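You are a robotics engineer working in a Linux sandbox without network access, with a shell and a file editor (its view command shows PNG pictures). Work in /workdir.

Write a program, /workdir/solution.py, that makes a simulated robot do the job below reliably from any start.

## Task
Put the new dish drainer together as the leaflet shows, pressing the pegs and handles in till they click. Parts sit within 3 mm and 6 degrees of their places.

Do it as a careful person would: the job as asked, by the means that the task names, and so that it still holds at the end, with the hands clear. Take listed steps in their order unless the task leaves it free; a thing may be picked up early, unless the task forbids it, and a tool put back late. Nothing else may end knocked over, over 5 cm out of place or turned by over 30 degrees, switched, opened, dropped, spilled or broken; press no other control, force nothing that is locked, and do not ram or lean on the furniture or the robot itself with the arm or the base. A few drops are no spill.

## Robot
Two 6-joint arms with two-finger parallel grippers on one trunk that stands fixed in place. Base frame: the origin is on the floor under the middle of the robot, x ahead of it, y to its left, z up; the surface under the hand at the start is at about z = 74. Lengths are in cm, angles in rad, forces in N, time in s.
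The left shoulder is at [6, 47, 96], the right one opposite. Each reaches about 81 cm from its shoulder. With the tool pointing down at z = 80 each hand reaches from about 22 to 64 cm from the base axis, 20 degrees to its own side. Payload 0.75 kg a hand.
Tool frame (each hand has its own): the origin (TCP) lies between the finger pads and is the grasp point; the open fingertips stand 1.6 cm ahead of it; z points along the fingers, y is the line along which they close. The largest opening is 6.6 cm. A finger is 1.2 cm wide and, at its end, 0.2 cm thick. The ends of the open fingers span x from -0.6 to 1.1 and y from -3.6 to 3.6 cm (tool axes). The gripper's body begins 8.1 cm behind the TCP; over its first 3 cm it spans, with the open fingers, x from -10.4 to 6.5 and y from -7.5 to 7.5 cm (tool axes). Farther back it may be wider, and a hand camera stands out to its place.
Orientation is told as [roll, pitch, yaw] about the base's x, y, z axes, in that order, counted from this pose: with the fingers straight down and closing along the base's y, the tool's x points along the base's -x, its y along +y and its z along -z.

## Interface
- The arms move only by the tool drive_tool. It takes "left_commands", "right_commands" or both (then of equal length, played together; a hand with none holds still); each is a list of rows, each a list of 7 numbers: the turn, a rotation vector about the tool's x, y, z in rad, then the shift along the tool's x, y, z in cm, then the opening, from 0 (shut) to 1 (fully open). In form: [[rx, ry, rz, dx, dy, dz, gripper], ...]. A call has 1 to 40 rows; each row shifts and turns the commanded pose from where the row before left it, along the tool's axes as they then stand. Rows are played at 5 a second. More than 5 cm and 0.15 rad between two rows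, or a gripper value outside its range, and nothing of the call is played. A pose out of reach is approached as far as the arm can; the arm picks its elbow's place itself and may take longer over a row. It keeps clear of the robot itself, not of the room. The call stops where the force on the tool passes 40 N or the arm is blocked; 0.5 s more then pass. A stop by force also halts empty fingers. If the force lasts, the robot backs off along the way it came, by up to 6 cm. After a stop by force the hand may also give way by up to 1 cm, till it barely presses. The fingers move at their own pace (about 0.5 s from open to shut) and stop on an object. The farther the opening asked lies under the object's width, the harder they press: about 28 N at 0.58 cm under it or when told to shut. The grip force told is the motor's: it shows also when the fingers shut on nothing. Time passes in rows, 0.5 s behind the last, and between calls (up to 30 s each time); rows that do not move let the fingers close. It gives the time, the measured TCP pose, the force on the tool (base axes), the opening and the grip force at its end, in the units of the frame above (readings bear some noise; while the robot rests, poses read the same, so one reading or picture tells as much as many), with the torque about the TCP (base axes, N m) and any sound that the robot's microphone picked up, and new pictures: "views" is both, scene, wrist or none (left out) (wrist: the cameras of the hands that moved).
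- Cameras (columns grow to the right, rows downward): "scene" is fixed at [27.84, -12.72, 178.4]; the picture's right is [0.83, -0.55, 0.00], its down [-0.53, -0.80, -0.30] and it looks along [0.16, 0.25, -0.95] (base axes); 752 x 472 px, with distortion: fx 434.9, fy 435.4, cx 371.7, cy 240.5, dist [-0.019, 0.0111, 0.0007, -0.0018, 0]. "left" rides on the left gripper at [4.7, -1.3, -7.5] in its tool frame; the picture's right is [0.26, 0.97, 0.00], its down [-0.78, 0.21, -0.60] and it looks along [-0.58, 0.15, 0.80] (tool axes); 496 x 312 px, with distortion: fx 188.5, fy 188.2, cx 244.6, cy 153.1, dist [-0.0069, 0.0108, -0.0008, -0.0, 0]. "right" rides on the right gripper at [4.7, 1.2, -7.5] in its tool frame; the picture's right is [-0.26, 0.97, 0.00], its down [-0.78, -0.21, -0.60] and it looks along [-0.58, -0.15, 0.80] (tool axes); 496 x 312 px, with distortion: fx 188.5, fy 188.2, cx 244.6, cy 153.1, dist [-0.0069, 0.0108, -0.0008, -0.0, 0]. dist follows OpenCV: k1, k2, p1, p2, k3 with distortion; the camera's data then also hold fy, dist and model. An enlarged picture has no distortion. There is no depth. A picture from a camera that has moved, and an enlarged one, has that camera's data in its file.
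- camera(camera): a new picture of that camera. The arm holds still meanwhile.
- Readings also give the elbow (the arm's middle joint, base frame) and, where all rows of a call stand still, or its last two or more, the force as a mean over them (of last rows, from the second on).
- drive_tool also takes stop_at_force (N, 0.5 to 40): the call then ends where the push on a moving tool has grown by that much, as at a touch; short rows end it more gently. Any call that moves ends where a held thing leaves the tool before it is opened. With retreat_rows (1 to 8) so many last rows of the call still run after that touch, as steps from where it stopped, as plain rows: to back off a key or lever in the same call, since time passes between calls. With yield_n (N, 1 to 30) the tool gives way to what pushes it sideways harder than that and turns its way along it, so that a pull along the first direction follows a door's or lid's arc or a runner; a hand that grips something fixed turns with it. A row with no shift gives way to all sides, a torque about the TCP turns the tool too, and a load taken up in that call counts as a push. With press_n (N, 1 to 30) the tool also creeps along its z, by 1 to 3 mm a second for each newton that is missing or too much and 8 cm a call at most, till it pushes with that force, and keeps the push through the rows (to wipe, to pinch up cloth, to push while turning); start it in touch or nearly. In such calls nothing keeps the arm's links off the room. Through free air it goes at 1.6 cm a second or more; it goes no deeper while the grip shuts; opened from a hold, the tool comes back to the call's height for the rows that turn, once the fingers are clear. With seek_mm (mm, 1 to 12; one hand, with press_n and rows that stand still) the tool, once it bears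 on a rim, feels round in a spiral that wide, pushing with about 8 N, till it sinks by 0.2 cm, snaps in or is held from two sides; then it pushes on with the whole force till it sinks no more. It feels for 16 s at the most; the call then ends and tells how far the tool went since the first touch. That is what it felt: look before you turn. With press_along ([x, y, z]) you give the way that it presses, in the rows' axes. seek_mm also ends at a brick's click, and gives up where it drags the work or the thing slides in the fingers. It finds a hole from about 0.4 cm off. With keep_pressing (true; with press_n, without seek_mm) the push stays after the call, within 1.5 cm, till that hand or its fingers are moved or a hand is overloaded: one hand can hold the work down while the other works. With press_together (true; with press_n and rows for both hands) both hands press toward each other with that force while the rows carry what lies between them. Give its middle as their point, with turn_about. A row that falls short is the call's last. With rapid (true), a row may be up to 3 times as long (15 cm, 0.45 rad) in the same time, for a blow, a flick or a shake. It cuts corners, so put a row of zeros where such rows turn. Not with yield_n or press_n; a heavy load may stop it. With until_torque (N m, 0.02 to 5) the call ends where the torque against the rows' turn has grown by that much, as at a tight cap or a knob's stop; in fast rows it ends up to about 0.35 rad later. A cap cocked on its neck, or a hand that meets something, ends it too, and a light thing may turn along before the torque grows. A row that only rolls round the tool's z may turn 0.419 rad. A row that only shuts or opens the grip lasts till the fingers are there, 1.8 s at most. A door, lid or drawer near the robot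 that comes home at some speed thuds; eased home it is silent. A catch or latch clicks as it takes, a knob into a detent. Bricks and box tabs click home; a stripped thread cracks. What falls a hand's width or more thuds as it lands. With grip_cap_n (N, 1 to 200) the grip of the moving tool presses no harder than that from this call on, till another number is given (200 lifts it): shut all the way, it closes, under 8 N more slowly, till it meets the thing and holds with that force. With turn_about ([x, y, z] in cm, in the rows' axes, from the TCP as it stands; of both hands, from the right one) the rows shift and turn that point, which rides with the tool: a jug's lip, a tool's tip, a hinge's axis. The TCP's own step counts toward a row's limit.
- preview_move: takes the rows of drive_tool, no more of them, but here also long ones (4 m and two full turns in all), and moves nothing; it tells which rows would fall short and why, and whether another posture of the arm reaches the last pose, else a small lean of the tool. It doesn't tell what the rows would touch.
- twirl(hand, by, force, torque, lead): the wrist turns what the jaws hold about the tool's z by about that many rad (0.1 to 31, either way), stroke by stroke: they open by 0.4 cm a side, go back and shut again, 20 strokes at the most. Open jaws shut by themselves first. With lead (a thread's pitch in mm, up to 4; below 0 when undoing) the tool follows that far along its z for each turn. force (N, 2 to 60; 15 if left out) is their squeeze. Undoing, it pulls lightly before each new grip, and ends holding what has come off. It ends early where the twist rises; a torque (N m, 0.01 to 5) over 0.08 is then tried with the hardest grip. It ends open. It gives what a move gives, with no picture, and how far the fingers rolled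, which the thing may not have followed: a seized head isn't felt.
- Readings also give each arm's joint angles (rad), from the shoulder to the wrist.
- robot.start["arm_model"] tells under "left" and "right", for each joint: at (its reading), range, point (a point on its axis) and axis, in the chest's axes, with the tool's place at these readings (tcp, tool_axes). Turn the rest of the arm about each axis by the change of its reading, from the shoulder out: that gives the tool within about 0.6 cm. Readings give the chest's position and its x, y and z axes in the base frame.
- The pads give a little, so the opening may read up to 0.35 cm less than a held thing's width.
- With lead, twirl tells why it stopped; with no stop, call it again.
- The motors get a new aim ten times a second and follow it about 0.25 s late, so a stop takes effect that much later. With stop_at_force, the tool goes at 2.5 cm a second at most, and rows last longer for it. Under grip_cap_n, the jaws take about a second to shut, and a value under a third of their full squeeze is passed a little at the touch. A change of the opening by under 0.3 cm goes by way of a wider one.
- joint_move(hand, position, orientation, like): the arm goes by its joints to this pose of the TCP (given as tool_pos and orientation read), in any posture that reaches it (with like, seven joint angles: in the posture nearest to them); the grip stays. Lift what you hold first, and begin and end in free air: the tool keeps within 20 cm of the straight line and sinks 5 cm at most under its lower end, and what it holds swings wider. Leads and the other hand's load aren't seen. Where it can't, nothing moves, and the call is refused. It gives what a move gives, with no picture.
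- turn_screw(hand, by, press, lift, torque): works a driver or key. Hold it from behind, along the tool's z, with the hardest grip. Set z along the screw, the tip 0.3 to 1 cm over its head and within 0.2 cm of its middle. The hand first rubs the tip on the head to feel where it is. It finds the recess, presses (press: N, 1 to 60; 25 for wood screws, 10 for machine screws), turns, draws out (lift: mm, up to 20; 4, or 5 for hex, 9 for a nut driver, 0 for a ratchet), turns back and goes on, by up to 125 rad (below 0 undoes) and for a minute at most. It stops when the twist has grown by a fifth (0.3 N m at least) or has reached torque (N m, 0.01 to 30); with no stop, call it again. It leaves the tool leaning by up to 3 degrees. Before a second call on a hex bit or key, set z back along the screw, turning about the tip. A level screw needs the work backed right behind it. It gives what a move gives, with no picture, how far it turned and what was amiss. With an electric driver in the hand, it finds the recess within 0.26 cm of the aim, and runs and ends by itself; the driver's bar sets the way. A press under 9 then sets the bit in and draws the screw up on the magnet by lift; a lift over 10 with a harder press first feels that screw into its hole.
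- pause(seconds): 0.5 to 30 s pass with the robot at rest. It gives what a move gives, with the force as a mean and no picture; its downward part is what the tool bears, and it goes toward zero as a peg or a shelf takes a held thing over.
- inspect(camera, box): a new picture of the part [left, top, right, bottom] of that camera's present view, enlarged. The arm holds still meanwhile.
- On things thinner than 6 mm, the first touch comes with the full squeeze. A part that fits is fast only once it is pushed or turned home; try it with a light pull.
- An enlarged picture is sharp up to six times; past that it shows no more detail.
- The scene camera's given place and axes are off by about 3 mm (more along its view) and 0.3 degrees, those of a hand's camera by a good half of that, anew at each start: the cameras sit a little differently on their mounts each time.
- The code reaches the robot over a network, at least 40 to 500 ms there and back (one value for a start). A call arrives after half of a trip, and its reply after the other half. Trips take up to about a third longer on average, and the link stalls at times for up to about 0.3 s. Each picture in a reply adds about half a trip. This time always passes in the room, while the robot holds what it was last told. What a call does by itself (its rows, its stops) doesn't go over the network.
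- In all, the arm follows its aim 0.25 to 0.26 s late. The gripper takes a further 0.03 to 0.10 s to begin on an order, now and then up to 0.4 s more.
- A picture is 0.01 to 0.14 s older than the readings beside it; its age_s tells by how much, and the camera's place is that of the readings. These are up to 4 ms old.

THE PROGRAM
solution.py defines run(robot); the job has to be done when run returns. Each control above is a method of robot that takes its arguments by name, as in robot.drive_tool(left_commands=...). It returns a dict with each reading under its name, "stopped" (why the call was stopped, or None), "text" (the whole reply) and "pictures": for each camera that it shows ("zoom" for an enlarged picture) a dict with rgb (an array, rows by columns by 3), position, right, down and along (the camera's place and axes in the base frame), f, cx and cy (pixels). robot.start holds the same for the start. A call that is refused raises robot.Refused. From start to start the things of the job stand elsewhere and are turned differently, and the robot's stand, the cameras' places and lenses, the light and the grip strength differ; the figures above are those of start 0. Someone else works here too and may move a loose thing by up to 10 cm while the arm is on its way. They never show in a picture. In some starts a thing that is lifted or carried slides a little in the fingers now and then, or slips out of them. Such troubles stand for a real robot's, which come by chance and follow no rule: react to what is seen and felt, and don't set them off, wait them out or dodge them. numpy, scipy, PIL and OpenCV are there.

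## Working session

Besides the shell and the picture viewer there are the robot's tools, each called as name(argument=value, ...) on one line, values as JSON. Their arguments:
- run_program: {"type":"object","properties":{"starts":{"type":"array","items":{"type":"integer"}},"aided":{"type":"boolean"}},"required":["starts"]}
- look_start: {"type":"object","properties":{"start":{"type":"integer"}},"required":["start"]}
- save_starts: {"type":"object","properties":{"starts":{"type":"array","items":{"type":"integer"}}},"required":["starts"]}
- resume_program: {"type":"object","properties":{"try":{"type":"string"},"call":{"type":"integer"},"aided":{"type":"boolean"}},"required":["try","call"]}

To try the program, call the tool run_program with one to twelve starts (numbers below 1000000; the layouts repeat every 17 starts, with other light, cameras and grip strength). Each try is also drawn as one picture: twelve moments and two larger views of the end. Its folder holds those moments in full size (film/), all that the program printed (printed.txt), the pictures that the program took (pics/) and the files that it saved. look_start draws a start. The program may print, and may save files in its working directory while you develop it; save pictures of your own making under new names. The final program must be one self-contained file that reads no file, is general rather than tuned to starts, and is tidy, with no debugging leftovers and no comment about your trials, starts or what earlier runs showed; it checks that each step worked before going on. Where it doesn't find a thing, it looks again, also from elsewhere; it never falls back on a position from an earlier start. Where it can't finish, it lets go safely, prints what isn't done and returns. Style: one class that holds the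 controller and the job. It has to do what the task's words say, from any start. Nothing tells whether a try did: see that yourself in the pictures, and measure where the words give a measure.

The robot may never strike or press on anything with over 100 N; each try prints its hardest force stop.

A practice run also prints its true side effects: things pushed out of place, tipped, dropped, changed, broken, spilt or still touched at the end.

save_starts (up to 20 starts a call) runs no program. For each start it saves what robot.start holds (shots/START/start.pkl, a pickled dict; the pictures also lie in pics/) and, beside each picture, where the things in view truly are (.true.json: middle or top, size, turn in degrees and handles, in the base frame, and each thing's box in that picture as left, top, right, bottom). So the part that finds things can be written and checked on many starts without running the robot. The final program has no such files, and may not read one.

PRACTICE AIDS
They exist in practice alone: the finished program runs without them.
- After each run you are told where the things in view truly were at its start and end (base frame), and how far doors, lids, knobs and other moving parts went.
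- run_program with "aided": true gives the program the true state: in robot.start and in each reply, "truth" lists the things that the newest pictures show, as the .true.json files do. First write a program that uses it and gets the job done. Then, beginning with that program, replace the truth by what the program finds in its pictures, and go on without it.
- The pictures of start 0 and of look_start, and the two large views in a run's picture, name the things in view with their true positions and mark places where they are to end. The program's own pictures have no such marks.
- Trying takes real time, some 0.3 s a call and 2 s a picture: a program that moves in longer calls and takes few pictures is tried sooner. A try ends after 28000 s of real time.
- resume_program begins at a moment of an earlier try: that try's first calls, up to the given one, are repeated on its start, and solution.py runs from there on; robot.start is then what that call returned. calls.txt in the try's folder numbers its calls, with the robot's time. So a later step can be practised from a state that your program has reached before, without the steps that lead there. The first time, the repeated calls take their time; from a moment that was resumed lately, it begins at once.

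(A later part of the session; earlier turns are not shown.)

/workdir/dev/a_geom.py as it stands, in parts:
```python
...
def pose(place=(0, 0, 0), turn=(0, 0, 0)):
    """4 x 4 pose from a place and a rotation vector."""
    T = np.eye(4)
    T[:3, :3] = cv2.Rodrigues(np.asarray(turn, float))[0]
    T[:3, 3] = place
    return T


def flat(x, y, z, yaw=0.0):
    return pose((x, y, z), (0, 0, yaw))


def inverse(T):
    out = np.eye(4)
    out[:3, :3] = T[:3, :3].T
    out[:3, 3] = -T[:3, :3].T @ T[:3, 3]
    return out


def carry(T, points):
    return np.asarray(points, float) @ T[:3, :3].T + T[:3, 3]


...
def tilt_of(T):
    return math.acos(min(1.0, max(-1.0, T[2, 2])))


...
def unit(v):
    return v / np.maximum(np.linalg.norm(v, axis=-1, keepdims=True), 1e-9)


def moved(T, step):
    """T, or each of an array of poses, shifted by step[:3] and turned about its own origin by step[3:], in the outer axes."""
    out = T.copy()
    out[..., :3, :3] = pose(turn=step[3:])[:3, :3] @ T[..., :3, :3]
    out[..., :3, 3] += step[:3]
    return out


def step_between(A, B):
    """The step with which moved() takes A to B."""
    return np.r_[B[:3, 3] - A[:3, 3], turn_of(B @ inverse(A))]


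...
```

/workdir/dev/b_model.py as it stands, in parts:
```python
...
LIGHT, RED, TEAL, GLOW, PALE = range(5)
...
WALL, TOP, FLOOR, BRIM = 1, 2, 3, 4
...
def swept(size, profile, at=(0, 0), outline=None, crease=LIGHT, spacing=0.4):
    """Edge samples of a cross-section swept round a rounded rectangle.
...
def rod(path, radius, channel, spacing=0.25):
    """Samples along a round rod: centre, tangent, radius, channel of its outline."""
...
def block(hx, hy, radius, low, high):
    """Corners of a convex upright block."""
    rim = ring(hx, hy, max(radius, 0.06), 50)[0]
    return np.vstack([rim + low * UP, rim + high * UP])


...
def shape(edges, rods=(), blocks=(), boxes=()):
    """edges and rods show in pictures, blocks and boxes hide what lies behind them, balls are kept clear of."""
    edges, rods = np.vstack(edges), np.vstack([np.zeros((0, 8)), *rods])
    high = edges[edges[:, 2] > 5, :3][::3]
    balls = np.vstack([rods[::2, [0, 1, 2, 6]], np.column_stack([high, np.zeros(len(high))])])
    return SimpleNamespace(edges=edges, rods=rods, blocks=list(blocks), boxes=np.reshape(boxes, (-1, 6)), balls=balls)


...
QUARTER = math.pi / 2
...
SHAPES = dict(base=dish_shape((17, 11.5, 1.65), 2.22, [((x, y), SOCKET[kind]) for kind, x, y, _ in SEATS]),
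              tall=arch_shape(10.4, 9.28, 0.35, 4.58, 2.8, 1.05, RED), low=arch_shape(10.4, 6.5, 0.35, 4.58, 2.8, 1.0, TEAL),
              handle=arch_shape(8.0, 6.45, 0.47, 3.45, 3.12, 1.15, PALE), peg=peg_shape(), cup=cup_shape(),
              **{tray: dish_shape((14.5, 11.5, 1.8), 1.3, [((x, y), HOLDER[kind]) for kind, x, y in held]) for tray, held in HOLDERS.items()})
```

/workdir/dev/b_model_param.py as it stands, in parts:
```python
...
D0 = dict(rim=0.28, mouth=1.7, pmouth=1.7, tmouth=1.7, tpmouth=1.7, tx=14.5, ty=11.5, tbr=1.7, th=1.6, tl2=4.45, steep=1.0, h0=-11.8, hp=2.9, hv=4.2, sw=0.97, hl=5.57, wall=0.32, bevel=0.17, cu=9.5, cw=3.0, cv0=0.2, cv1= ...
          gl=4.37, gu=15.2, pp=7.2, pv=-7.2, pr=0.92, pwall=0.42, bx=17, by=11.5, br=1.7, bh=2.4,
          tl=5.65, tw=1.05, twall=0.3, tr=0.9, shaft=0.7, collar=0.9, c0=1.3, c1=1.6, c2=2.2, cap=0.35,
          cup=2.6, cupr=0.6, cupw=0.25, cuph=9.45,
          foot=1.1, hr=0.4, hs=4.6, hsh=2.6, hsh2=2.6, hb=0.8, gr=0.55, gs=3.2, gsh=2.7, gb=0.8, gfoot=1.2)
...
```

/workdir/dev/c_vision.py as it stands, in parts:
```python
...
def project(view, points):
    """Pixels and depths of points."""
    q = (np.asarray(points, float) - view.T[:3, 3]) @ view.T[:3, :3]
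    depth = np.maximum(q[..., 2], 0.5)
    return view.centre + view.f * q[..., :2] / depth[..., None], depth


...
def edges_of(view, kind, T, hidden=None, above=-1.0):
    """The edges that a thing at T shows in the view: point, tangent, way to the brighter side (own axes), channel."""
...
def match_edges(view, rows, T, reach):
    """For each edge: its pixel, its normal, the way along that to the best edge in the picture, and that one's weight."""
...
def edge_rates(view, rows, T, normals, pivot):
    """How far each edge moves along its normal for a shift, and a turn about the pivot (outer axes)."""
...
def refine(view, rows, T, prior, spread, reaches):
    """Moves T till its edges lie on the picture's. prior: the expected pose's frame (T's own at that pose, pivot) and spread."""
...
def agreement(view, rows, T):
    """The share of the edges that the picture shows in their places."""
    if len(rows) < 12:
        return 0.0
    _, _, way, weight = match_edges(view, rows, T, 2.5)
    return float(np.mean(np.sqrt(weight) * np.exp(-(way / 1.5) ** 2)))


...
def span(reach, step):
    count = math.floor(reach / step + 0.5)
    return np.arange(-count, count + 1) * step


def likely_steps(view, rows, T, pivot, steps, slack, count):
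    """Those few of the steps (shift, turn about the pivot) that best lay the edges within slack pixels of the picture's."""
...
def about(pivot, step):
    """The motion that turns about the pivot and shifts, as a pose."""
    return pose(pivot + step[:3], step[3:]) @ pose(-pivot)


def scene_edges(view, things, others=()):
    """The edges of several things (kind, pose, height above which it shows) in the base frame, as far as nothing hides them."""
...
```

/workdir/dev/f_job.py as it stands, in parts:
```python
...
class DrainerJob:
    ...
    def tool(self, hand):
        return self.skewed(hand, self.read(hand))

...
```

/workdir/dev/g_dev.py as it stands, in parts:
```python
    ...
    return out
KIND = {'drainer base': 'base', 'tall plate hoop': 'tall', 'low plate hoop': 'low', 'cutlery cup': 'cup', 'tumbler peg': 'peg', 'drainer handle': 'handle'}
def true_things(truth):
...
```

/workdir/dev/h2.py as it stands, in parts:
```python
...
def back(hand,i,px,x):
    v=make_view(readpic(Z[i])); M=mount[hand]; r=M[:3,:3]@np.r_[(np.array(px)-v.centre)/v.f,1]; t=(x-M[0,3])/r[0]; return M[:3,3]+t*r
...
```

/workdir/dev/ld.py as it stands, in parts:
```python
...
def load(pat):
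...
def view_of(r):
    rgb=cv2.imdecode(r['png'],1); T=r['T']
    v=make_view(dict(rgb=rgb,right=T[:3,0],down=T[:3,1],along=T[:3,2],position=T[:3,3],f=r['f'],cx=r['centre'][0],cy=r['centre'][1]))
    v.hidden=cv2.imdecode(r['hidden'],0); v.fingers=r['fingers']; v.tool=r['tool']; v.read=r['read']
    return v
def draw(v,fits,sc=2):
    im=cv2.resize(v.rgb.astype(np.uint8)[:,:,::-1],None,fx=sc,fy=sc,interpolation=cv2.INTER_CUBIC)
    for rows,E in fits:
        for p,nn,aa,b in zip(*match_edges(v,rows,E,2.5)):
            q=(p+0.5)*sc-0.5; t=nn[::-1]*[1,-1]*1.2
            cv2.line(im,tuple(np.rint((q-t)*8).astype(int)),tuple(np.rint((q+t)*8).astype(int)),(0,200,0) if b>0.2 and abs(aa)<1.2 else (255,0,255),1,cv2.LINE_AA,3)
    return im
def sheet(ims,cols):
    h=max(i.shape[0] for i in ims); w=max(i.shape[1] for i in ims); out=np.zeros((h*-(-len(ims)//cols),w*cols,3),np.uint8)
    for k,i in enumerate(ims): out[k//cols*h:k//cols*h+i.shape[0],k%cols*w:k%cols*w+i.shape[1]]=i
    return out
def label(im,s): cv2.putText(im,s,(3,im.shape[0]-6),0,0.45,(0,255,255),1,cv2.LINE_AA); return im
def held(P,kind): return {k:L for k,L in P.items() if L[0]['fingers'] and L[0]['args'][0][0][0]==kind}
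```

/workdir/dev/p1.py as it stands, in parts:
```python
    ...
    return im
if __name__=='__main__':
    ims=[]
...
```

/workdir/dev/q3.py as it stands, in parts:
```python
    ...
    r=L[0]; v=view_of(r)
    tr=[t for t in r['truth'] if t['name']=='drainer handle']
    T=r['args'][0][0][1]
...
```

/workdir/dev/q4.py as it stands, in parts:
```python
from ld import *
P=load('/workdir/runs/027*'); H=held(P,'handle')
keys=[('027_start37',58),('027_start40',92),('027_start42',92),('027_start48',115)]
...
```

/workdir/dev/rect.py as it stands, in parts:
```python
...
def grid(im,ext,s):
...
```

View /workdir/a.png

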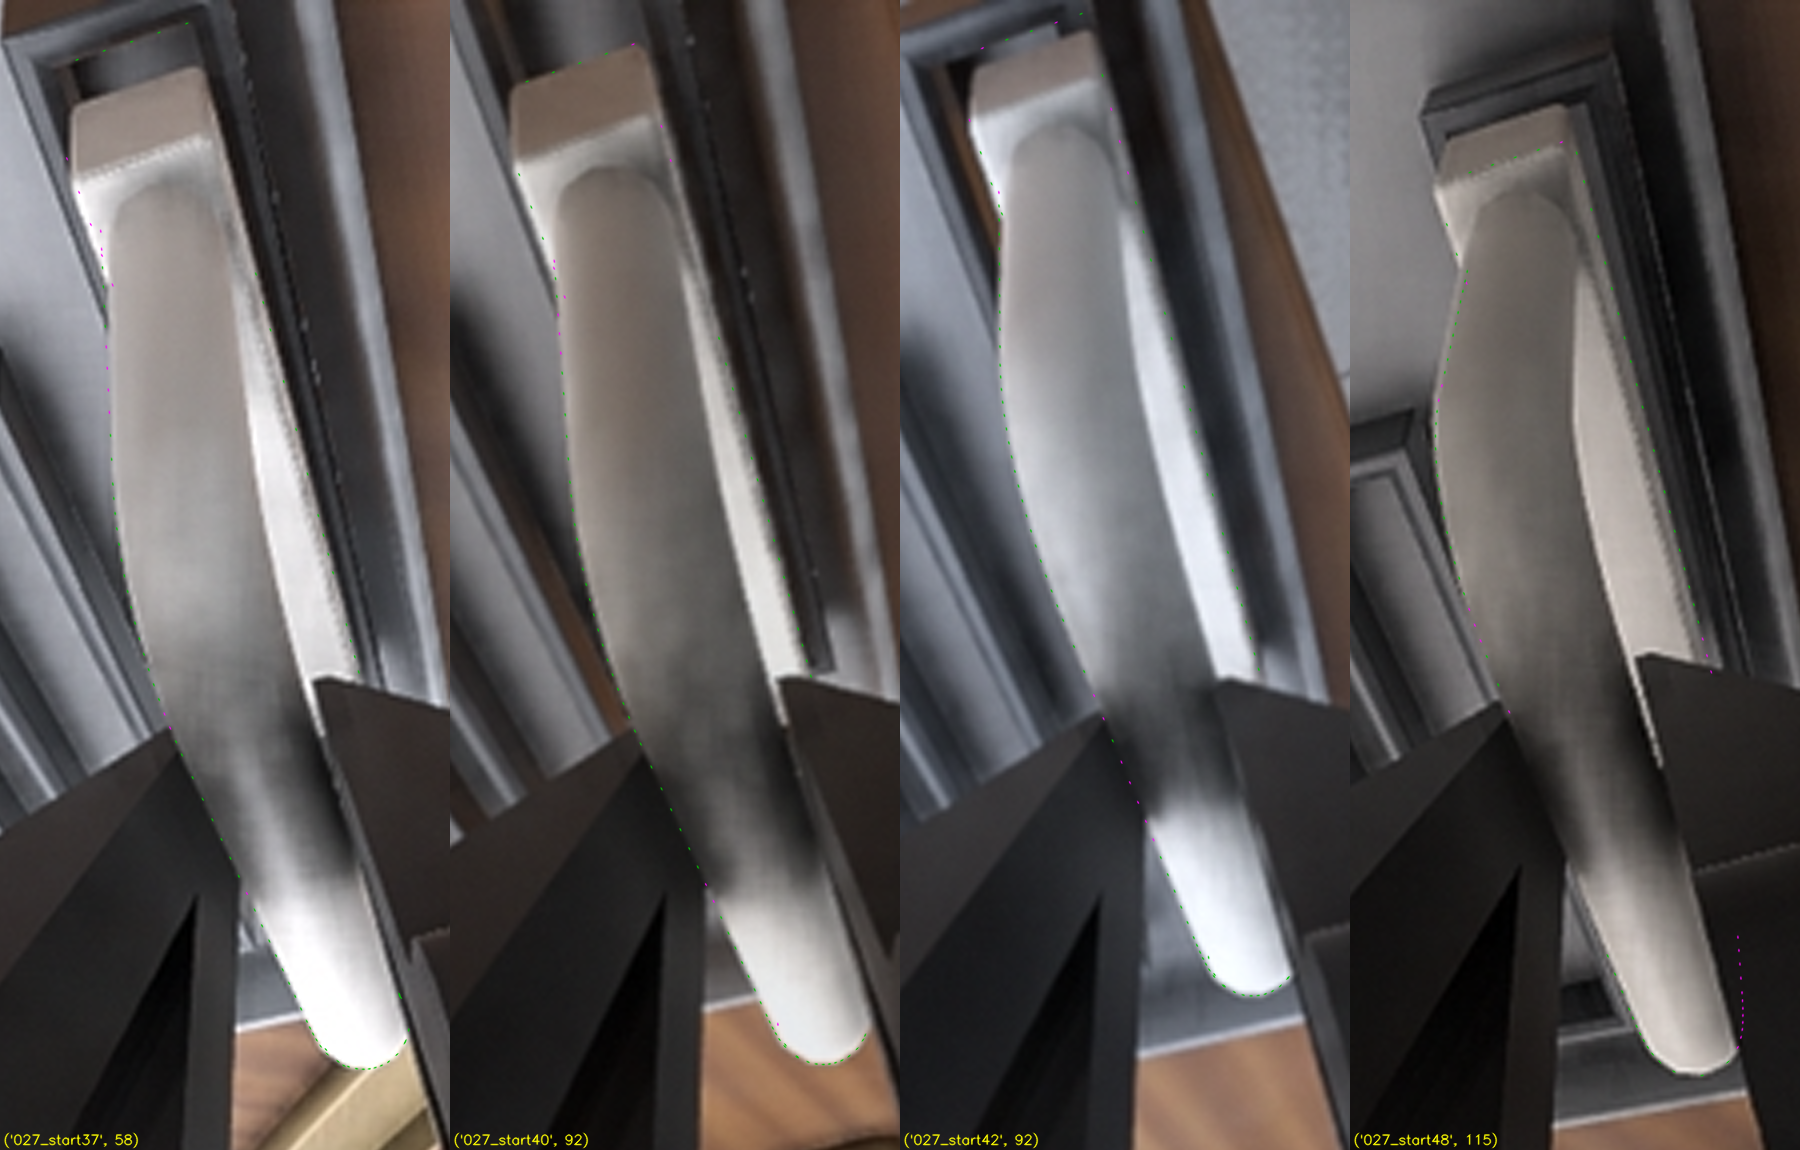

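```bash
cd /workdir/dev; cat > q5.py <<'EOF'
from ld import *
import ld, time
P=load('/workdir/runs/027*'); H=held(P,'handle')
def handle_shape(length=8.0,height=6.45,radius=0.47,spread=3.45,shoulder=3.12,bend=1.15,half=0.6,top=1.42):
    start, corner = np.array([spread, 0, top]), np.array([shoulder, 0, height - radius])
    a, b = corner + bend * unit(start - corner), corner - [bend, 0, 0]
    hf = [start] + [(1 - s) ** 2 * a + 2 * s * (1 - s) * corner + s * s * b for s in np.linspace(0, 1, 19)]
    path = hf + [p * [-1, 1, 1] for p in hf[::-1]]
    size = (length / 2, half, 0)
    bar = swept(size, [(0.4, 0, WALL), (0, 0, WALL), (0, top, TOP), (0.4, top, TOP)], outline=LIGHT, spacing=0.08)
    ends=np.abs(bar[:,0])>length/2-0.9
    bar=bar[ends|(np.arange(len(bar))%2==0)]
    return shape([bar], [rod(path, radius, PALE)], [block(*size, 0, top)])
SHAPES['handle']=handle_shape()
def fit(v,T):
    frame=v.tool@pose((0.25,0,0.7))
    slides=grid(span(0.6,0.15),[0],span(1.05,0.21),span(0.09,0.03),span(0.27,0.027),[0])
    slides=(slides.reshape(-1,3)@frame[:3,:3].T).reshape(-1,6)
    spread=[0.5,0.15,0.6,0.08,0.15,0.02]
    still=np.eye(4); rows=scene_edges(v,[('handle',T,-1)])
    tries=[still]+[about(frame[:3,3],s) for s in likely_steps(v,rows,still,frame[:3,3],slides,3,6)]
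    out=[]
    for E in tries:
        for reaches in ((5,4),(3,2,2)):
            r=edges_of(v,'handle',E@T); E=refine(v,r,E@T,(T,frame),spread,reaches)@inverse(T)
        out.append((agreement(v,r,E@T),E@T,r))
    return sorted(out,key=lambda o:-o[0])
def truth_of(L,T):
    r=L[-1]; E=r['out'][0]; B=r['args'][0][0][1]; W=inverse(E)@T
    tr=r['truth']; b=[t for t in tr if t['name']=='drainer base'][0]; TB=flat(*b['centre'][:2],74,np.radians(b['yaw']))
    W=TB@inverse(B)@W
    t=min([t for t in tr if t['name']=='drainer handle'],key=lambda t:np.linalg.norm(np.array(t['centre'][:2])-W[:2,3]))
    c=carry(W,(0,0,3.23))
    S=TB@flat(0,0,0,QUARTER)
    if (S[:3,0]@W[:3,0])<0: S=S@flat(0,0,0,np.pi)
    rel=step_between(np.eye(4),inverse(S)@W)
    return (c-t['centre'])@S[:3,:3],np.degrees(rel[3:]),np.degrees(tilt_of(W)),t['tilt']
if __name__=='__main__':
    ims=[];R={};rows=[]
    for k,L in H.items():
        r=L[0]; v=view_of(r); t0=time.time(); o=fit(v,L[1]['args'][0][0][1]); dt=time.time()-t0
        s,T,rw=o[0]; R[k]=T
        alt=[x[0] for x in o if np.linalg.norm(carry(x[1],(4,0,0))-carry(T,(4,0,0)))>0.25 or np.linalg.norm(carry(x[1],(-4,0,0))-carry(T,(-4,0,0)))>0.35]
        d,ang,tilt,tt=truth_of(L,T); old=truth_of(L,r['out'][0]@r['args'][0][0][1])
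        g=step_between(np.eye(4),inverse(L[1]['args'][0][0][1])@T)
        print(k[0][-2:],k[1],'%.2f alt %.2f'%(s,max(alt+[0])),d,ang,'tilt %.1f true %d old %.1f'%(tilt,tt,old[2]),'slid',g[:3],np.degrees(g[3:]).round(1),'%.2fs'%dt)
        rows.append([*d,tilt-tt,*old[0],old[2]-tt])
        im=draw(v,[(rw,T)],2); x0=330 if project(v,T[:3,3])[0][0]>248 else 420
        ims.append(label(im[:260,x0:x0+230].copy(),'%s %d'%(k[0][-2:],k[1])))
    rows=np.array(rows); print(rows.mean(0),rows.std(0))
    cv2.imwrite('/workdir/a.png',sheet(ims[:40],8)); cv2.imwrite('/workdir/b.png',sheet(ims[40:],8)); pickle.dump(R,open('hfit.pkl','wb'))
EOF
python q5.py
```

```text
37 52 0.77 alt 0.00 [ 0.03 -0.04 -0.21] [-0.62 -1.35 -0.26] tilt 1.5 true 1 old 1.4 slid [ 0.18 -0.04 -0.12] [-0.2 -1.2  0.1] 0.36s
37 54 0.77 alt 0.00 [ 0.09 -0.09 -0.31] [-0.45 -1.69 -0.25] tilt 1.7 true 0 old 1.9 slid [ 0.17 -0.05 -0.12] [-0.3 -1.1 -0. ] 0.45s
37 58 0.69 alt 0.65 [ 0.09 -0.03 -0.25] [ 0.99 -1.15  0.81] tilt 1.5 true 1 old 1.0 slid [ 0.18  0.01 -0.11] [ 0.2 -1.1  0.4] 0.43s
37 61 0.76 alt 0.75 [-0.08  0.02 -0.14] [-0.14  4.15 -0.22] tilt 4.2 true 1 old 1.1 slid [-0.12  0.09  0.04] [ 0.7  3.4 -0.2] 0.40s
37 84 0.79 alt 0.00 [-0.05 -0.02 -0.26] [-2.07 -0.91 -0.03] tilt 2.3 true 2 old 2.6 slid [ 0.1  -0.17 -0.05] [-1.6 -0.7 -0.1] 0.41s
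37 86 0.84 alt 0.79 [-0.09  0.02 -0.24] [-0.06 -0.11 -0.16] tilt 0.1 true 1 old 1.1 slid [ 0.1  -0.13 -0.05] [-1.2 -0.7 -0.1] 0.36s
37 91 0.81 alt 0.73 [-0.14  0.1  -0.24] [-0.17  0.3  -0.28] tilt 0.3 true 2 old 1.4 slid [ 0.1  -0.14 -0.06] [-1.4 -0.8 -0.1] 0.37s
37 94 0.78 alt 0.75 [-0.14  0.04 -0.19] [-0.4  -0.91 -0.02] tilt 1.0 true 1 old 1.6 slid [ 0.1  -0.13 -0.  ] [-1.3 -1.   0.1] 0.39s
37 97 0.83 alt 0.82 [-0.3   0.1  -0.02] [-0.68  3.6  -0.53] tilt 3.7 true 1 old 1.3 slid [-0.37 -0.13  0.2 ] [-1.8  3.1 -0.6] 0.46s
37 100 0.79 alt 0.79 [-0.13  0.07  0.13] [-0.06 -0.01  0.14] tilt 0.1 true 1 old 2.2 slid [ 0.01 -0.11  0.34] [-1.3 -0.6  0.1] 0.45s
37 104 0.92 alt 0.87 [-0.25  0.04 -0.09] [-0.97 -0.82  0.01] tilt 1.3 true 1 old 1.6 slid [-0.13 -0.15  0.09] [-1.9  0.  -0.3] 0.47s
40 15 0.76 alt 0.00 [ 0.28  0.01 -0.21] [-1.29 -1.48  0.2 ] tilt 2.0 true 2 old 2.4 slid [ 0.09  0.01 -0.19] [-0.7 -0.4  0.8] 0.44s
40 17 0.69 alt 0.00 [ 0.18 -0.04 -0.28] [-0.53 -1.41 -0.53] tilt 1.5 true 1 old 2.5 slid [ 0.07 -0.04 -0.17] [-0.9 -0.3  0.2] 0.46s
40 20 0.81 alt 0.00 [ 0.17  0.02 -0.26] [-0.55 -0.24  0.45] tilt 0.6 true 1 old 0.8 slid [ 0.07  0.   -0.18] [-0.8 -0.3  0.9] 0.44s
40 23 0.77 alt 0.76 [-0.27  0.03 -0.25] [ 0.4  -3.68 -1.  ] tilt 3.7 true 2 old 1.9 slid [ 0.27  0.11 -0.27] [ 0.6 -3.   0.4] 0.44s
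40 87 0.70 alt 0.68 [ 0.7  -0.13 -0.64] [-2.33 -4.39  0.88] tilt 5.0 true 3 old 2.8 slid [ 0.69 -0.12 -0.29] [-1.  -5.2  1. ] 0.47s
40 89 0.71 alt 0.62 [ 0.15  0.01 -0.28] [-0.78  0.26  0.03] tilt 0.8 true 2 old 1.1 slid [-0.09 -0.08  0.05] [-1.5 -0.1  0. ] 0.46s
40 92 0.73 alt 0.66 [ 0.12 -0.02 -0.21] [0.47 0.23 0.59] tilt 0.5 true 1 old 0.9 slid [-0.09 -0.01  0.06] [-0.8 -0.1  0.4] 0.46s
40 95 0.83 alt 0.77 [ 0.15  0.05 -0.27] [ 0.18 -6.06 -0.16] tilt 6.1 true 6 old 3.4 slid [0.57 0.04 0.23] [-0.3 -6.5  0.4] 0.43s
40 98 0.72 alt 0.72 [ 0.15 -0.06 -0.25] [-0.02 -6.24 -0.01] tilt 6.2 true 6 old 3.9 slid [0.62 0.03 0.25] [-0.5 -7.1  0.4] 0.39s
40 100 0.81 alt 0.77 [ 0.12 -0.03 -0.23] [ 0.39 -2.37  0.83] tilt 2.4 true 2 old 2.6 slid [0.62 0.04 0.25] [-0.4 -7.1  0.4] 0.47s
40 105 0.79 alt 0.66 [ 0.17  0.03 -0.27] [  1.07 -10.97   1.09] tilt 11.0 true 11 old 1.5 slid [1.25 0.04 0.49] [ -0.5 -13.3   0.4] 0.33s
40 108 0.77 alt 0.62 [ 0.22 -0.   -0.23] [ 1.64 -9.68  0.7 ] tilt 9.8 true 10 old 1.9 slid [1.23 0.09 0.47] [  0.2 -12.7   0.2] 0.46s
40 110 0.80 alt 0.67 [ 0.12  0.03 -0.15] [ 1.49 -8.45  1.58] tilt 8.6 true 8 old 1.4 slid [1.22 0.05 0.49] [ -0.3 -13.1   0.4] 0.47s
40 115 0.74 alt 0.64 [ 0.1   0.01 -0.2 ] [  1.5  -10.87   1.3 ] tilt 11.0 true 11 old 1.5 slid [1.59 0.07 0.68] [ -0.2 -17.1   0.4] 0.54s
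40 118 0.80 alt 0.69 [ 0.16 -0.01 -0.18] [  1.58 -10.18   1.11] tilt 10.3 true 10 old 1.3 slid [1.58 0.1  0.68] [  0.1 -16.7   0.4] 0.50s
40 121 0.76 alt 0.65 [ 0.09  0.04 -0.19] [  2.48 -12.46   1.64] tilt 12.7 true 12 old 2.2 slid [1.67 0.07 0.75] [ -0.1 -18.    0.1] 0.50s
40 124 0.72 alt 0.63 [-0.1   0.07 -0.21] [  2.65 -12.24   1.7 ] tilt 12.5 true 12 old 2.5 slid [ 1.85 -0.01  0.86] [ -0.8 -19.8  -0.2] 0.48s
40 127 0.74 alt 0.60 [-0.1   0.05 -0.21] [  2.28 -11.14   1.83] tilt 11.4 true 11 old 2.5 slid [ 1.84 -0.    0.86] [ -0.8 -19.7  -0.1] 0.50s
40 129 0.73 alt 0.60 [-0.2   0.02 -0.21] [ 2.79 -8.85  1.83] tilt 9.3 true 9 old 0.8 slid [1.83 0.02 0.88] [ -0.6 -19.9  -0.1] 0.51s
40 132 0.62 alt 0.44 [ 0.13  0.02 -0.15] [ 2.78 -8.5   1.79] tilt 8.9 true 11 old 1.6 slid [ 2.03 -0.    1.04] [ -0.5 -20.3  -0.4] 0.54s
42 32 0.71 alt 0.66 [ 0.21 -0.01 -0.18] [ 0.93 -1.15  0.3 ] tilt 1.5 true 1 old 2.6 slid [ 0.05  0.06 -0.01] [ 0.7 -0.1  0.3] 0.56s
42 34 0.74 alt 0.00 [ 0.01  0.08 -0.15] [-0.17 -0.49 -0.08] tilt 0.5 true 0 old 1.8 slid [ 0.06  0.05 -0.02] [ 0.4 -0.3  0.3] 0.51s
42 36 0.81 alt 0.73 [-0.24  0.12  0.01] [ 0.44  5.04 -0.83] tilt 5.1 true 1 old 0.6 slid [-0.5   0.14  0.29] [ 0.8  5.1 -0.5] 0.55s
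42 39 0.77 alt 0.75 [-0.19  0.07 -0.08] [-0.22  0.44  0.05] tilt 0.5 true 1 old 0.5 slid [-0.11  0.09  0.15] [ 0.2 -0.3  0.1] 0.49s
42 87 0.70 alt 0.68 [-0.17 -0.08 -0.28] [-1.67  3.51 -0.12] tilt 3.9 true 5 old 3.1 slid [-0.32 -0.14 -0.96] [-1.2  3.5  0.3] 0.50s
42 89 0.76 alt 0.62 [-0.13 -0.03 -0.27] [0.62 1.53 0.51] tilt 1.7 true 3 old 0.8 slid [-0.34 -0.08 -0.95] [-0.8  3.8  0.5] 0.48s
42 92 0.74 alt 0.68 [-0.11 -0.05 -0.28] [0.62 0.98 0.16] tilt 1.2 true 2 old 1.7 slid [-0.33 -0.08 -0.95] [-0.7  3.8  0.7] 0.53s
42 95 0.75 alt 0.72 [-0.17 -0.04 -0.21] [ 0.28 -1.25  0.24] tilt 1.3 true 0 old 1.3 slid [-0.29 -0.05 -0.95] [-0.4  3.3  0.7] 0.49s
42 98 0.76 alt 0.47 [-0.14  0.04 -0.28] [-0.34 -0.93 -0.2 ] tilt 1.0 true 1 old 2.1 slid [-0.28 -0.06 -0.94] [-0.5  3.4  0.7] 0.47s
42 101 0.79 alt 0.47 [-0.11 -0.   -0.19] [ 0.81 -2.7   0.99] tilt 2.8 true 2 old 1.4 slid [-0.29 -0.02 -0.88] [-0.3  3.4  0.8] 0.50s
42 105 0.80 alt 0.62 [-0.19  0.05 -0.19] [  2.1  -10.8    0.79] tilt 11.0 true 10 old 4.0 slid [ 0.44  0.06 -0.8 ] [ 0.7 -3.4  0.2] 0.49s
42 111 0.75 alt 0.44 [-0.16  0.01 -0.24] [  2.08 -10.26   1.27] tilt 10.5 true 10 old 3.4 slid [ 0.85  0.23 -0.64] [ 2.2 -7.7  0.2] 0.38s
42 116 0.75 alt 0.68 [-0.19  0.04 -0.19] [-0.99 -0.92  1.15] tilt 1.4 true 2 old 3.9 slid [ 0.22 -0.02 -0.79] [-0.2 -1.4  0.3] 0.40s
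42 119 0.81 alt 0.73 [-0.14  0.02 -0.25] [-0.5  -1.13  0.96] tilt 1.2 true 1 old 2.1 slid [-0.09 -0.22 -0.85] [-1.9  1.7  0.5] 0.40s
42 122 0.80 alt 0.75 [-0.16  0.03 -0.25] [-0.42 -0.36  0.82] tilt 0.6 true 2 old 3.3 slid [-0.09 -0.22 -0.83] [-1.9  1.6  0.4] 0.40s
42 127 0.77 alt 0.55 [ 0.07 -0.01 -0.25] [ 1.21 -3.66  0.7 ] tilt 3.9 true 3 old 0.3 slid [-0.03 -0.23 -0.81] [-2.1  1.1  0.3] 0.41s
42 131 0.81 alt 0.73 [ 0.05  0.02 -0.2 ] [  1.71 -10.08   0.07] tilt 10.2 true 10 old 3.9 slid [ 0.68 -0.16 -0.68] [-1.4 -5.7  0.3] 0.41s
42 137 0.78 alt 0.73 [ 0.03 -0.01 -0.2 ] [ 2.21 -9.73  0.72] tilt 10.0 true 10 old 0.4 slid [ 1.06 -0.02 -0.48] [-0.2 -9.6  0.2] 0.45s
42 140 0.78 alt 0.73 [ 0.07  0.04 -0.15] [ 1.61 -9.22  1.54] tilt 9.4 true 9 old 0.3 slid [ 1.02  0.02 -0.49] [ 0.2 -9.5  0.3] 0.47s
42 143 0.78 alt 0.53 [ 0.04  0.07 -0.11] [  1.87 -10.95   1.01] tilt 11.1 true 10 old 0.5 slid [ 1.12  0.09 -0.44] [  0.8 -10.9   0.3] 0.46s
48 53 0.55 alt 0.52 [-0.07 -0.   -0.12] [ 1.05 -2.43 -0.12] tilt 2.6 true 2 old 2.6 slid [ 0.09 -0.07  0.02] [ 1.  -0.7  0.4] 0.48s
48 55 0.62 alt 0.59 [-0.33  0.25  0.72] [-0.9  -1.05  0.67] tilt 1.4 true 1 old 1.4 slid [-0.07  0.03  0.82] [ 0.2 -1.  -0.1] 0.48s
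48 58 0.66 alt 0.60 [-0.67  0.18  0.21] [ 0.25  0.3  -0.1 ] tilt 0.4 true 1 old 1.5 slid [-0.51  0.02  0.36] [ 1.2  0.4 -0.4] 0.47s
48 61 0.74 alt 0.70 [-0.38  0.19  0.62] [-0.58 -4.3   1.13] tilt 4.3 true 1 old 0.7 slid [0.05 0.05 0.8 ] [ 0.4 -4.3  0.7] 0.47s
48 108 0.58 alt 0.50 [ 0.1   0.06 -0.23] [-1.29  2.02 -0.32] tilt 2.4 true 2 old 0.6 slid [-0.2   0.07 -0.24] [-1.5  2.8  0.1] 0.46s
48 110 0.62 alt 0.52 [ 0.13  0.02 -0.3 ] [-0.15  2.03  0.7 ] tilt 2.0 true 0 old 2.8 slid [-0.07  0.07 -0.2 ] [-1.5  0.9 -0.1] 0.47s
48 115 0.64 alt 0.57 [ 0.14 -0.09  0.08] [-1.59 -0.51  0.6 ] tilt 1.7 true 2 old 3.1 slid [-0.03 -0.11  0.05] [-2.6  0.9  0.2] 0.45s
48 118 0.61 alt 0.54 [-0.    0.06 -0.24] [ 0.52 -5.37 -0.67] tilt 5.4 true 6 old 5.4 slid [-0.06  0.05 -0.23] [-1.8  0.3 -0.1] 0.45s
48 121 0.58 alt 0.50 [ 0.15 -0.19  0.67] [ 1.85 -2.56 -0.01] tilt 3.2 true 5 old 3.4 slid [ 0.07 -0.11  0.75] [-0.9  2.4  0.4] 0.42s
48 125 0.68 alt 0.59 [ 0.53 -0.15 -0.03] [-2.69  3.53  0.92] tilt 4.4 true 3 old 2.3 slid [ 0.07 -0.18  0.04] [-3.1  5.8  0.9] 0.47s
48 128 0.68 alt 0.62 [ 0.41 -0.26  0.9 ] [0.93 4.01 0.45] tilt 4.1 true 1 old 2.1 slid [ 0.05 -0.11  0.95] [-0.5  4.4  0.4] 0.48s
50 15 0.69 alt 0.66 [-0.42  0.13  0.14] [1.32 1.49 0.56] tilt 2.0 true 1 old 2.5 slid [-0.48  0.1   0.38] [ 1.7  2.  -0.5] 0.48s
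50 17 0.74 alt 0.66 [-0.42  0.11  0.15] [ 0.05  2.07 -1.44] tilt 2.1 true 1 old 1.6 slid [-0.47  0.1   0.37] [ 1.7  1.9 -0.5] 0.52s
50 20 0.73 alt 0.65 [-0.4  0.1  0. ] [ 0.54  2.31 -0.93] tilt 2.4 true 1 old 1.0 slid [-0.45  0.1   0.34] [ 1.8  1.8 -0.5] 0.48s
50 23 0.73 alt 0.66 [-0.45  0.02  0.04] [-0.15  1.52 -0.78] tilt 1.5 true 0 old 2.2 slid [-0.33  0.06  0.45] [ 1.3  0.4 -0.9] 0.44s
50 66 0.62 alt 0.58 [0.02 0.03 0.07] [-1.92 -0.93  1.09] tilt 2.1 true 1 old 1.5 slid [-0.04 -0.27  0.24] [-1.3 -0.6  0.5] 0.41s
50 68 0.68 alt 0.61 [ 0.07 -0.05 -0.27] [-0.17  0.01 -0.46] tilt 0.2 true 1 old 0.5 slid [ 0.03 -0.23  0.  ] [-0.3 -0.2  0.3] 0.48s
50 71 0.71 alt 0.68 [ 0.11  0.03 -0.18] [ 0.89  0.73 -0.85] tilt 1.2 true 1 old 1.2 slid [ 0.01 -0.1   0.02] [ 0.8  0.2 -0.2] 0.43s
50 74 0.69 alt 0.68 [ 0.15  0.07 -0.27] [-2.01 -0.91 -0.83] tilt 2.2 true 2 old 3.3 slid [ 0.12 -0.18  0.04] [-0.1 -1.  -0.4] 0.45s
50 77 0.68 alt 0.62 [-0.47  0.16  0.03] [-2.54  1.97 -0.35] tilt 3.2 true 3 old 3.6 slid [-0.55 -0.15  0.38] [-0.5  1.7 -0.2] 0.40s
50 81 0.71 alt 0.68 [-0.4   0.19  0.06] [-0.09  1.11 -0.77] tilt 1.1 true 1 old 2.1 slid [-0.48 -0.13  0.35] [-0.3  0.6 -0.1] 0.42s
50 84 0.80 alt 0.75 [-0.65  0.15  0.23] [-1.49  5.95 -1.25] tilt 6.1 true 3 old 1.1 slid [-0.7  -0.23  0.5 ] [-1.6  2.2 -0.1] 0.37s
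[-0.04  0.02 -0.11  0.43 -0.29  0.03 -0.03 -1.69] [0.24 0.08 0.25 1.2  0.49 0.06 0.37 3.76]
```

View /workdir/a.png

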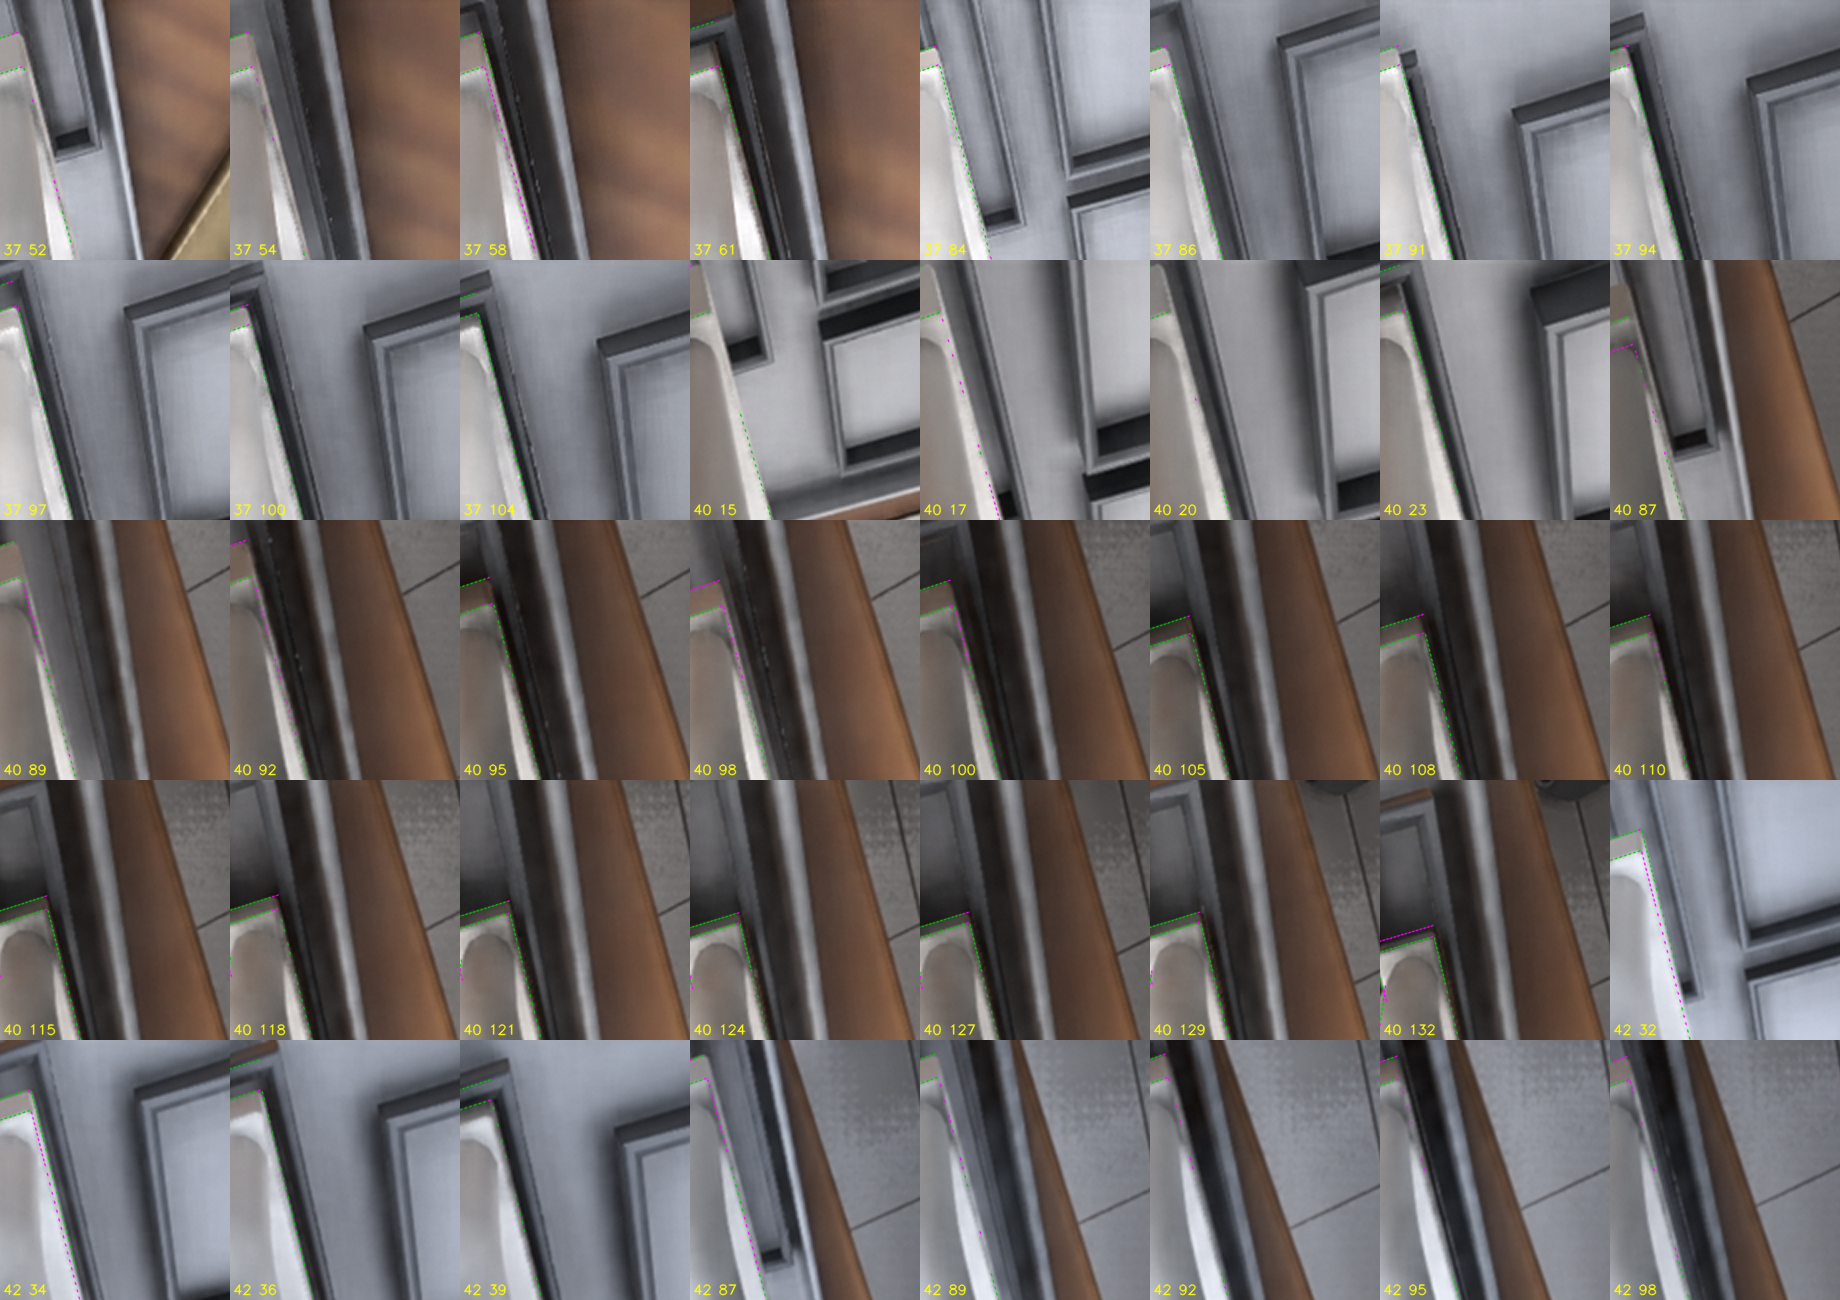

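```bash
cd /workdir/dev; cat > q6.py <<'EOF'
from q5 import *
R=pickle.load(open('hfit.pkl','rb'))
good=[]
for k,L in H.items():
    d,ang,tilt,tt=truth_of(L,R[k])
    if abs(d[2]+0.22)<0.11 and abs(tilt-tt)<1.6 and abs(d[0])<0.3: good.append([view_of(L[0]),R[k],True])
# seated / tray views
for k,L in P.items():
    for r in L:
        th=r['args'][0]
        if not r['fingers'] and len(th)==1 and th[0][0]=='handle' and r['out'][1]>0.5: good.append([view_of(r),r['out'][0]@th[0][1],False])
print(len(good),sum(g[2] for g in good))
D=dict(length=8.0,height=6.45,radius=0.47,spread=3.45,shoulder=3.12,bend=1.15,half=0.6,top=1.42)
prior=dict(length=0.01,height=0.05,radius=0.05,spread=0.1,shoulder=0.1,bend=0.2,half=0.03,top=0.1); D0=dict(D)
names=list(D)
def rows_of(v,T,held):
    r=edges_of(v,'handle',T,None,-1 if held else 1.15)
    return r
for it,reach in enumerate([3,3,2.5,2.5,2,2]):
    base=handle_shape(**D); alt={n:handle_shape(**dict(D,**{n:D[n]+1e-5})) for n in names}
    Hs=np.diag([1/prior[n]**2 for n in names]); g=Hs@np.array([D0[n]-D[n] for n in names]); back=[]; ag=[]
    for item in good:
        v,T,h=item; SHAPES['handle']=base; rows=rows_of(v,T,h); ag.append(agreement(v,rows,T))
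        px,nr,way,w=match_edges(v,rows,T,reach); J=edge_rates(v,rows,T,nr,T[:3,3]); A=np.zeros((len(rows),len(names)))
        for c,n in enumerate(names):
            SHAPES['handle']=alt[n]; r2=rows_of(v,T,h)
            if r2.shape==rows.shape: A[:,c]=np.clip(((project(v,carry(T,r2[:,:3]))[0]-px)*nr).sum(1)/1e-5,-100,100)
        w=w/(1+(way/(reach/2.5))**2)**2/4
        Pp=np.diag(1/np.array([.2,.2,.2,.03,.03,.03])**2)
        X=np.linalg.solve(J.T*w@J+Pp,np.c_[J.T*w@A,J.T*w@way]); Hja=J.T*w@A
        Hs=Hs+A.T*w@A-Hja.T@X[:,:-1]; g=g+A.T*w@way-Hja.T@X[:,-1]; back.append(X)
    dD=np.linalg.solve(Hs,g)
    for n,x in zip(names,dD): D[n]+=x
    for item,X in zip(good,back): item[1]=moved(item[1],X[:,-1]-X[:,:-1]@dD)
    print(it,np.mean([a for a,i in zip(ag,good) if i[2]]),np.mean([a for a,i in zip(ag,good) if not i[2]]),{k:round(float(x),3) for k,x in D.items()})
SHAPES['handle']=handle_shape(**D); ims=[]
for v,T,h in [good[i] for i in (2,12,28,-2)]:
    rows=rows_of(v,T,h); im=draw(v,[(rows,T)],4); x=int(project(v,carry(T,(0,0,5)))[0][0]*4)
    ims.append(im[:1150,max(0,x-250):x+200].copy())
cv2.imwrite('/workdir/a.png',sheet(ims,4))
EOF
python q6.py
```

```text
63 45
0 0.7335732853059991 0.8112342361265756 {'length': 7.998, 'height': 6.405, 'radius': 0.484, 'spread': 3.425, 'shoulder': 3.151, 'bend': 1.108, 'half': 0.614, 'top': 1.432}
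1 0.7548091262820047 0.8454555527842215 {'length': 7.998, 'height': 6.391, 'radius': 0.491, 'spread': 3.434, 'shoulder': 3.163, 'bend': 1.098, 'half': 0.622, 'top': 1.434}
2 0.7700956962689806 0.8560543098469601 {'length': 7.998, 'height': 6.391, 'radius': 0.494, 'spread': 3.447, 'shoulder': 3.17, 'bend': 1.104, 'half': 0.626, 'top': 1.43}
3 0.7793135995175066 0.8601458226340083 {'length': 7.999, 'height': 6.39, 'radius': 0.497, 'spread': 3.454, 'shoulder': 3.173, 'bend': 1.102, 'half': 0.628, 'top': 1.426}
4 0.7835692957320216 0.86094472772742 {'length': 7.999, 'height': 6.396, 'radius': 0.498, 'spread': 3.459, 'shoulder': 3.177, 'bend': 1.115, 'half': 0.63, 'top': 1.424}
5 0.7858637935849615 0.8589511698047416 {'length': 7.999, 'height': 6.398, 'radius': 0.499, 'spread': 3.462, 'shoulder': 3.179, 'bend': 1.117, 'half': 0.631, 'top': 1.421}
```

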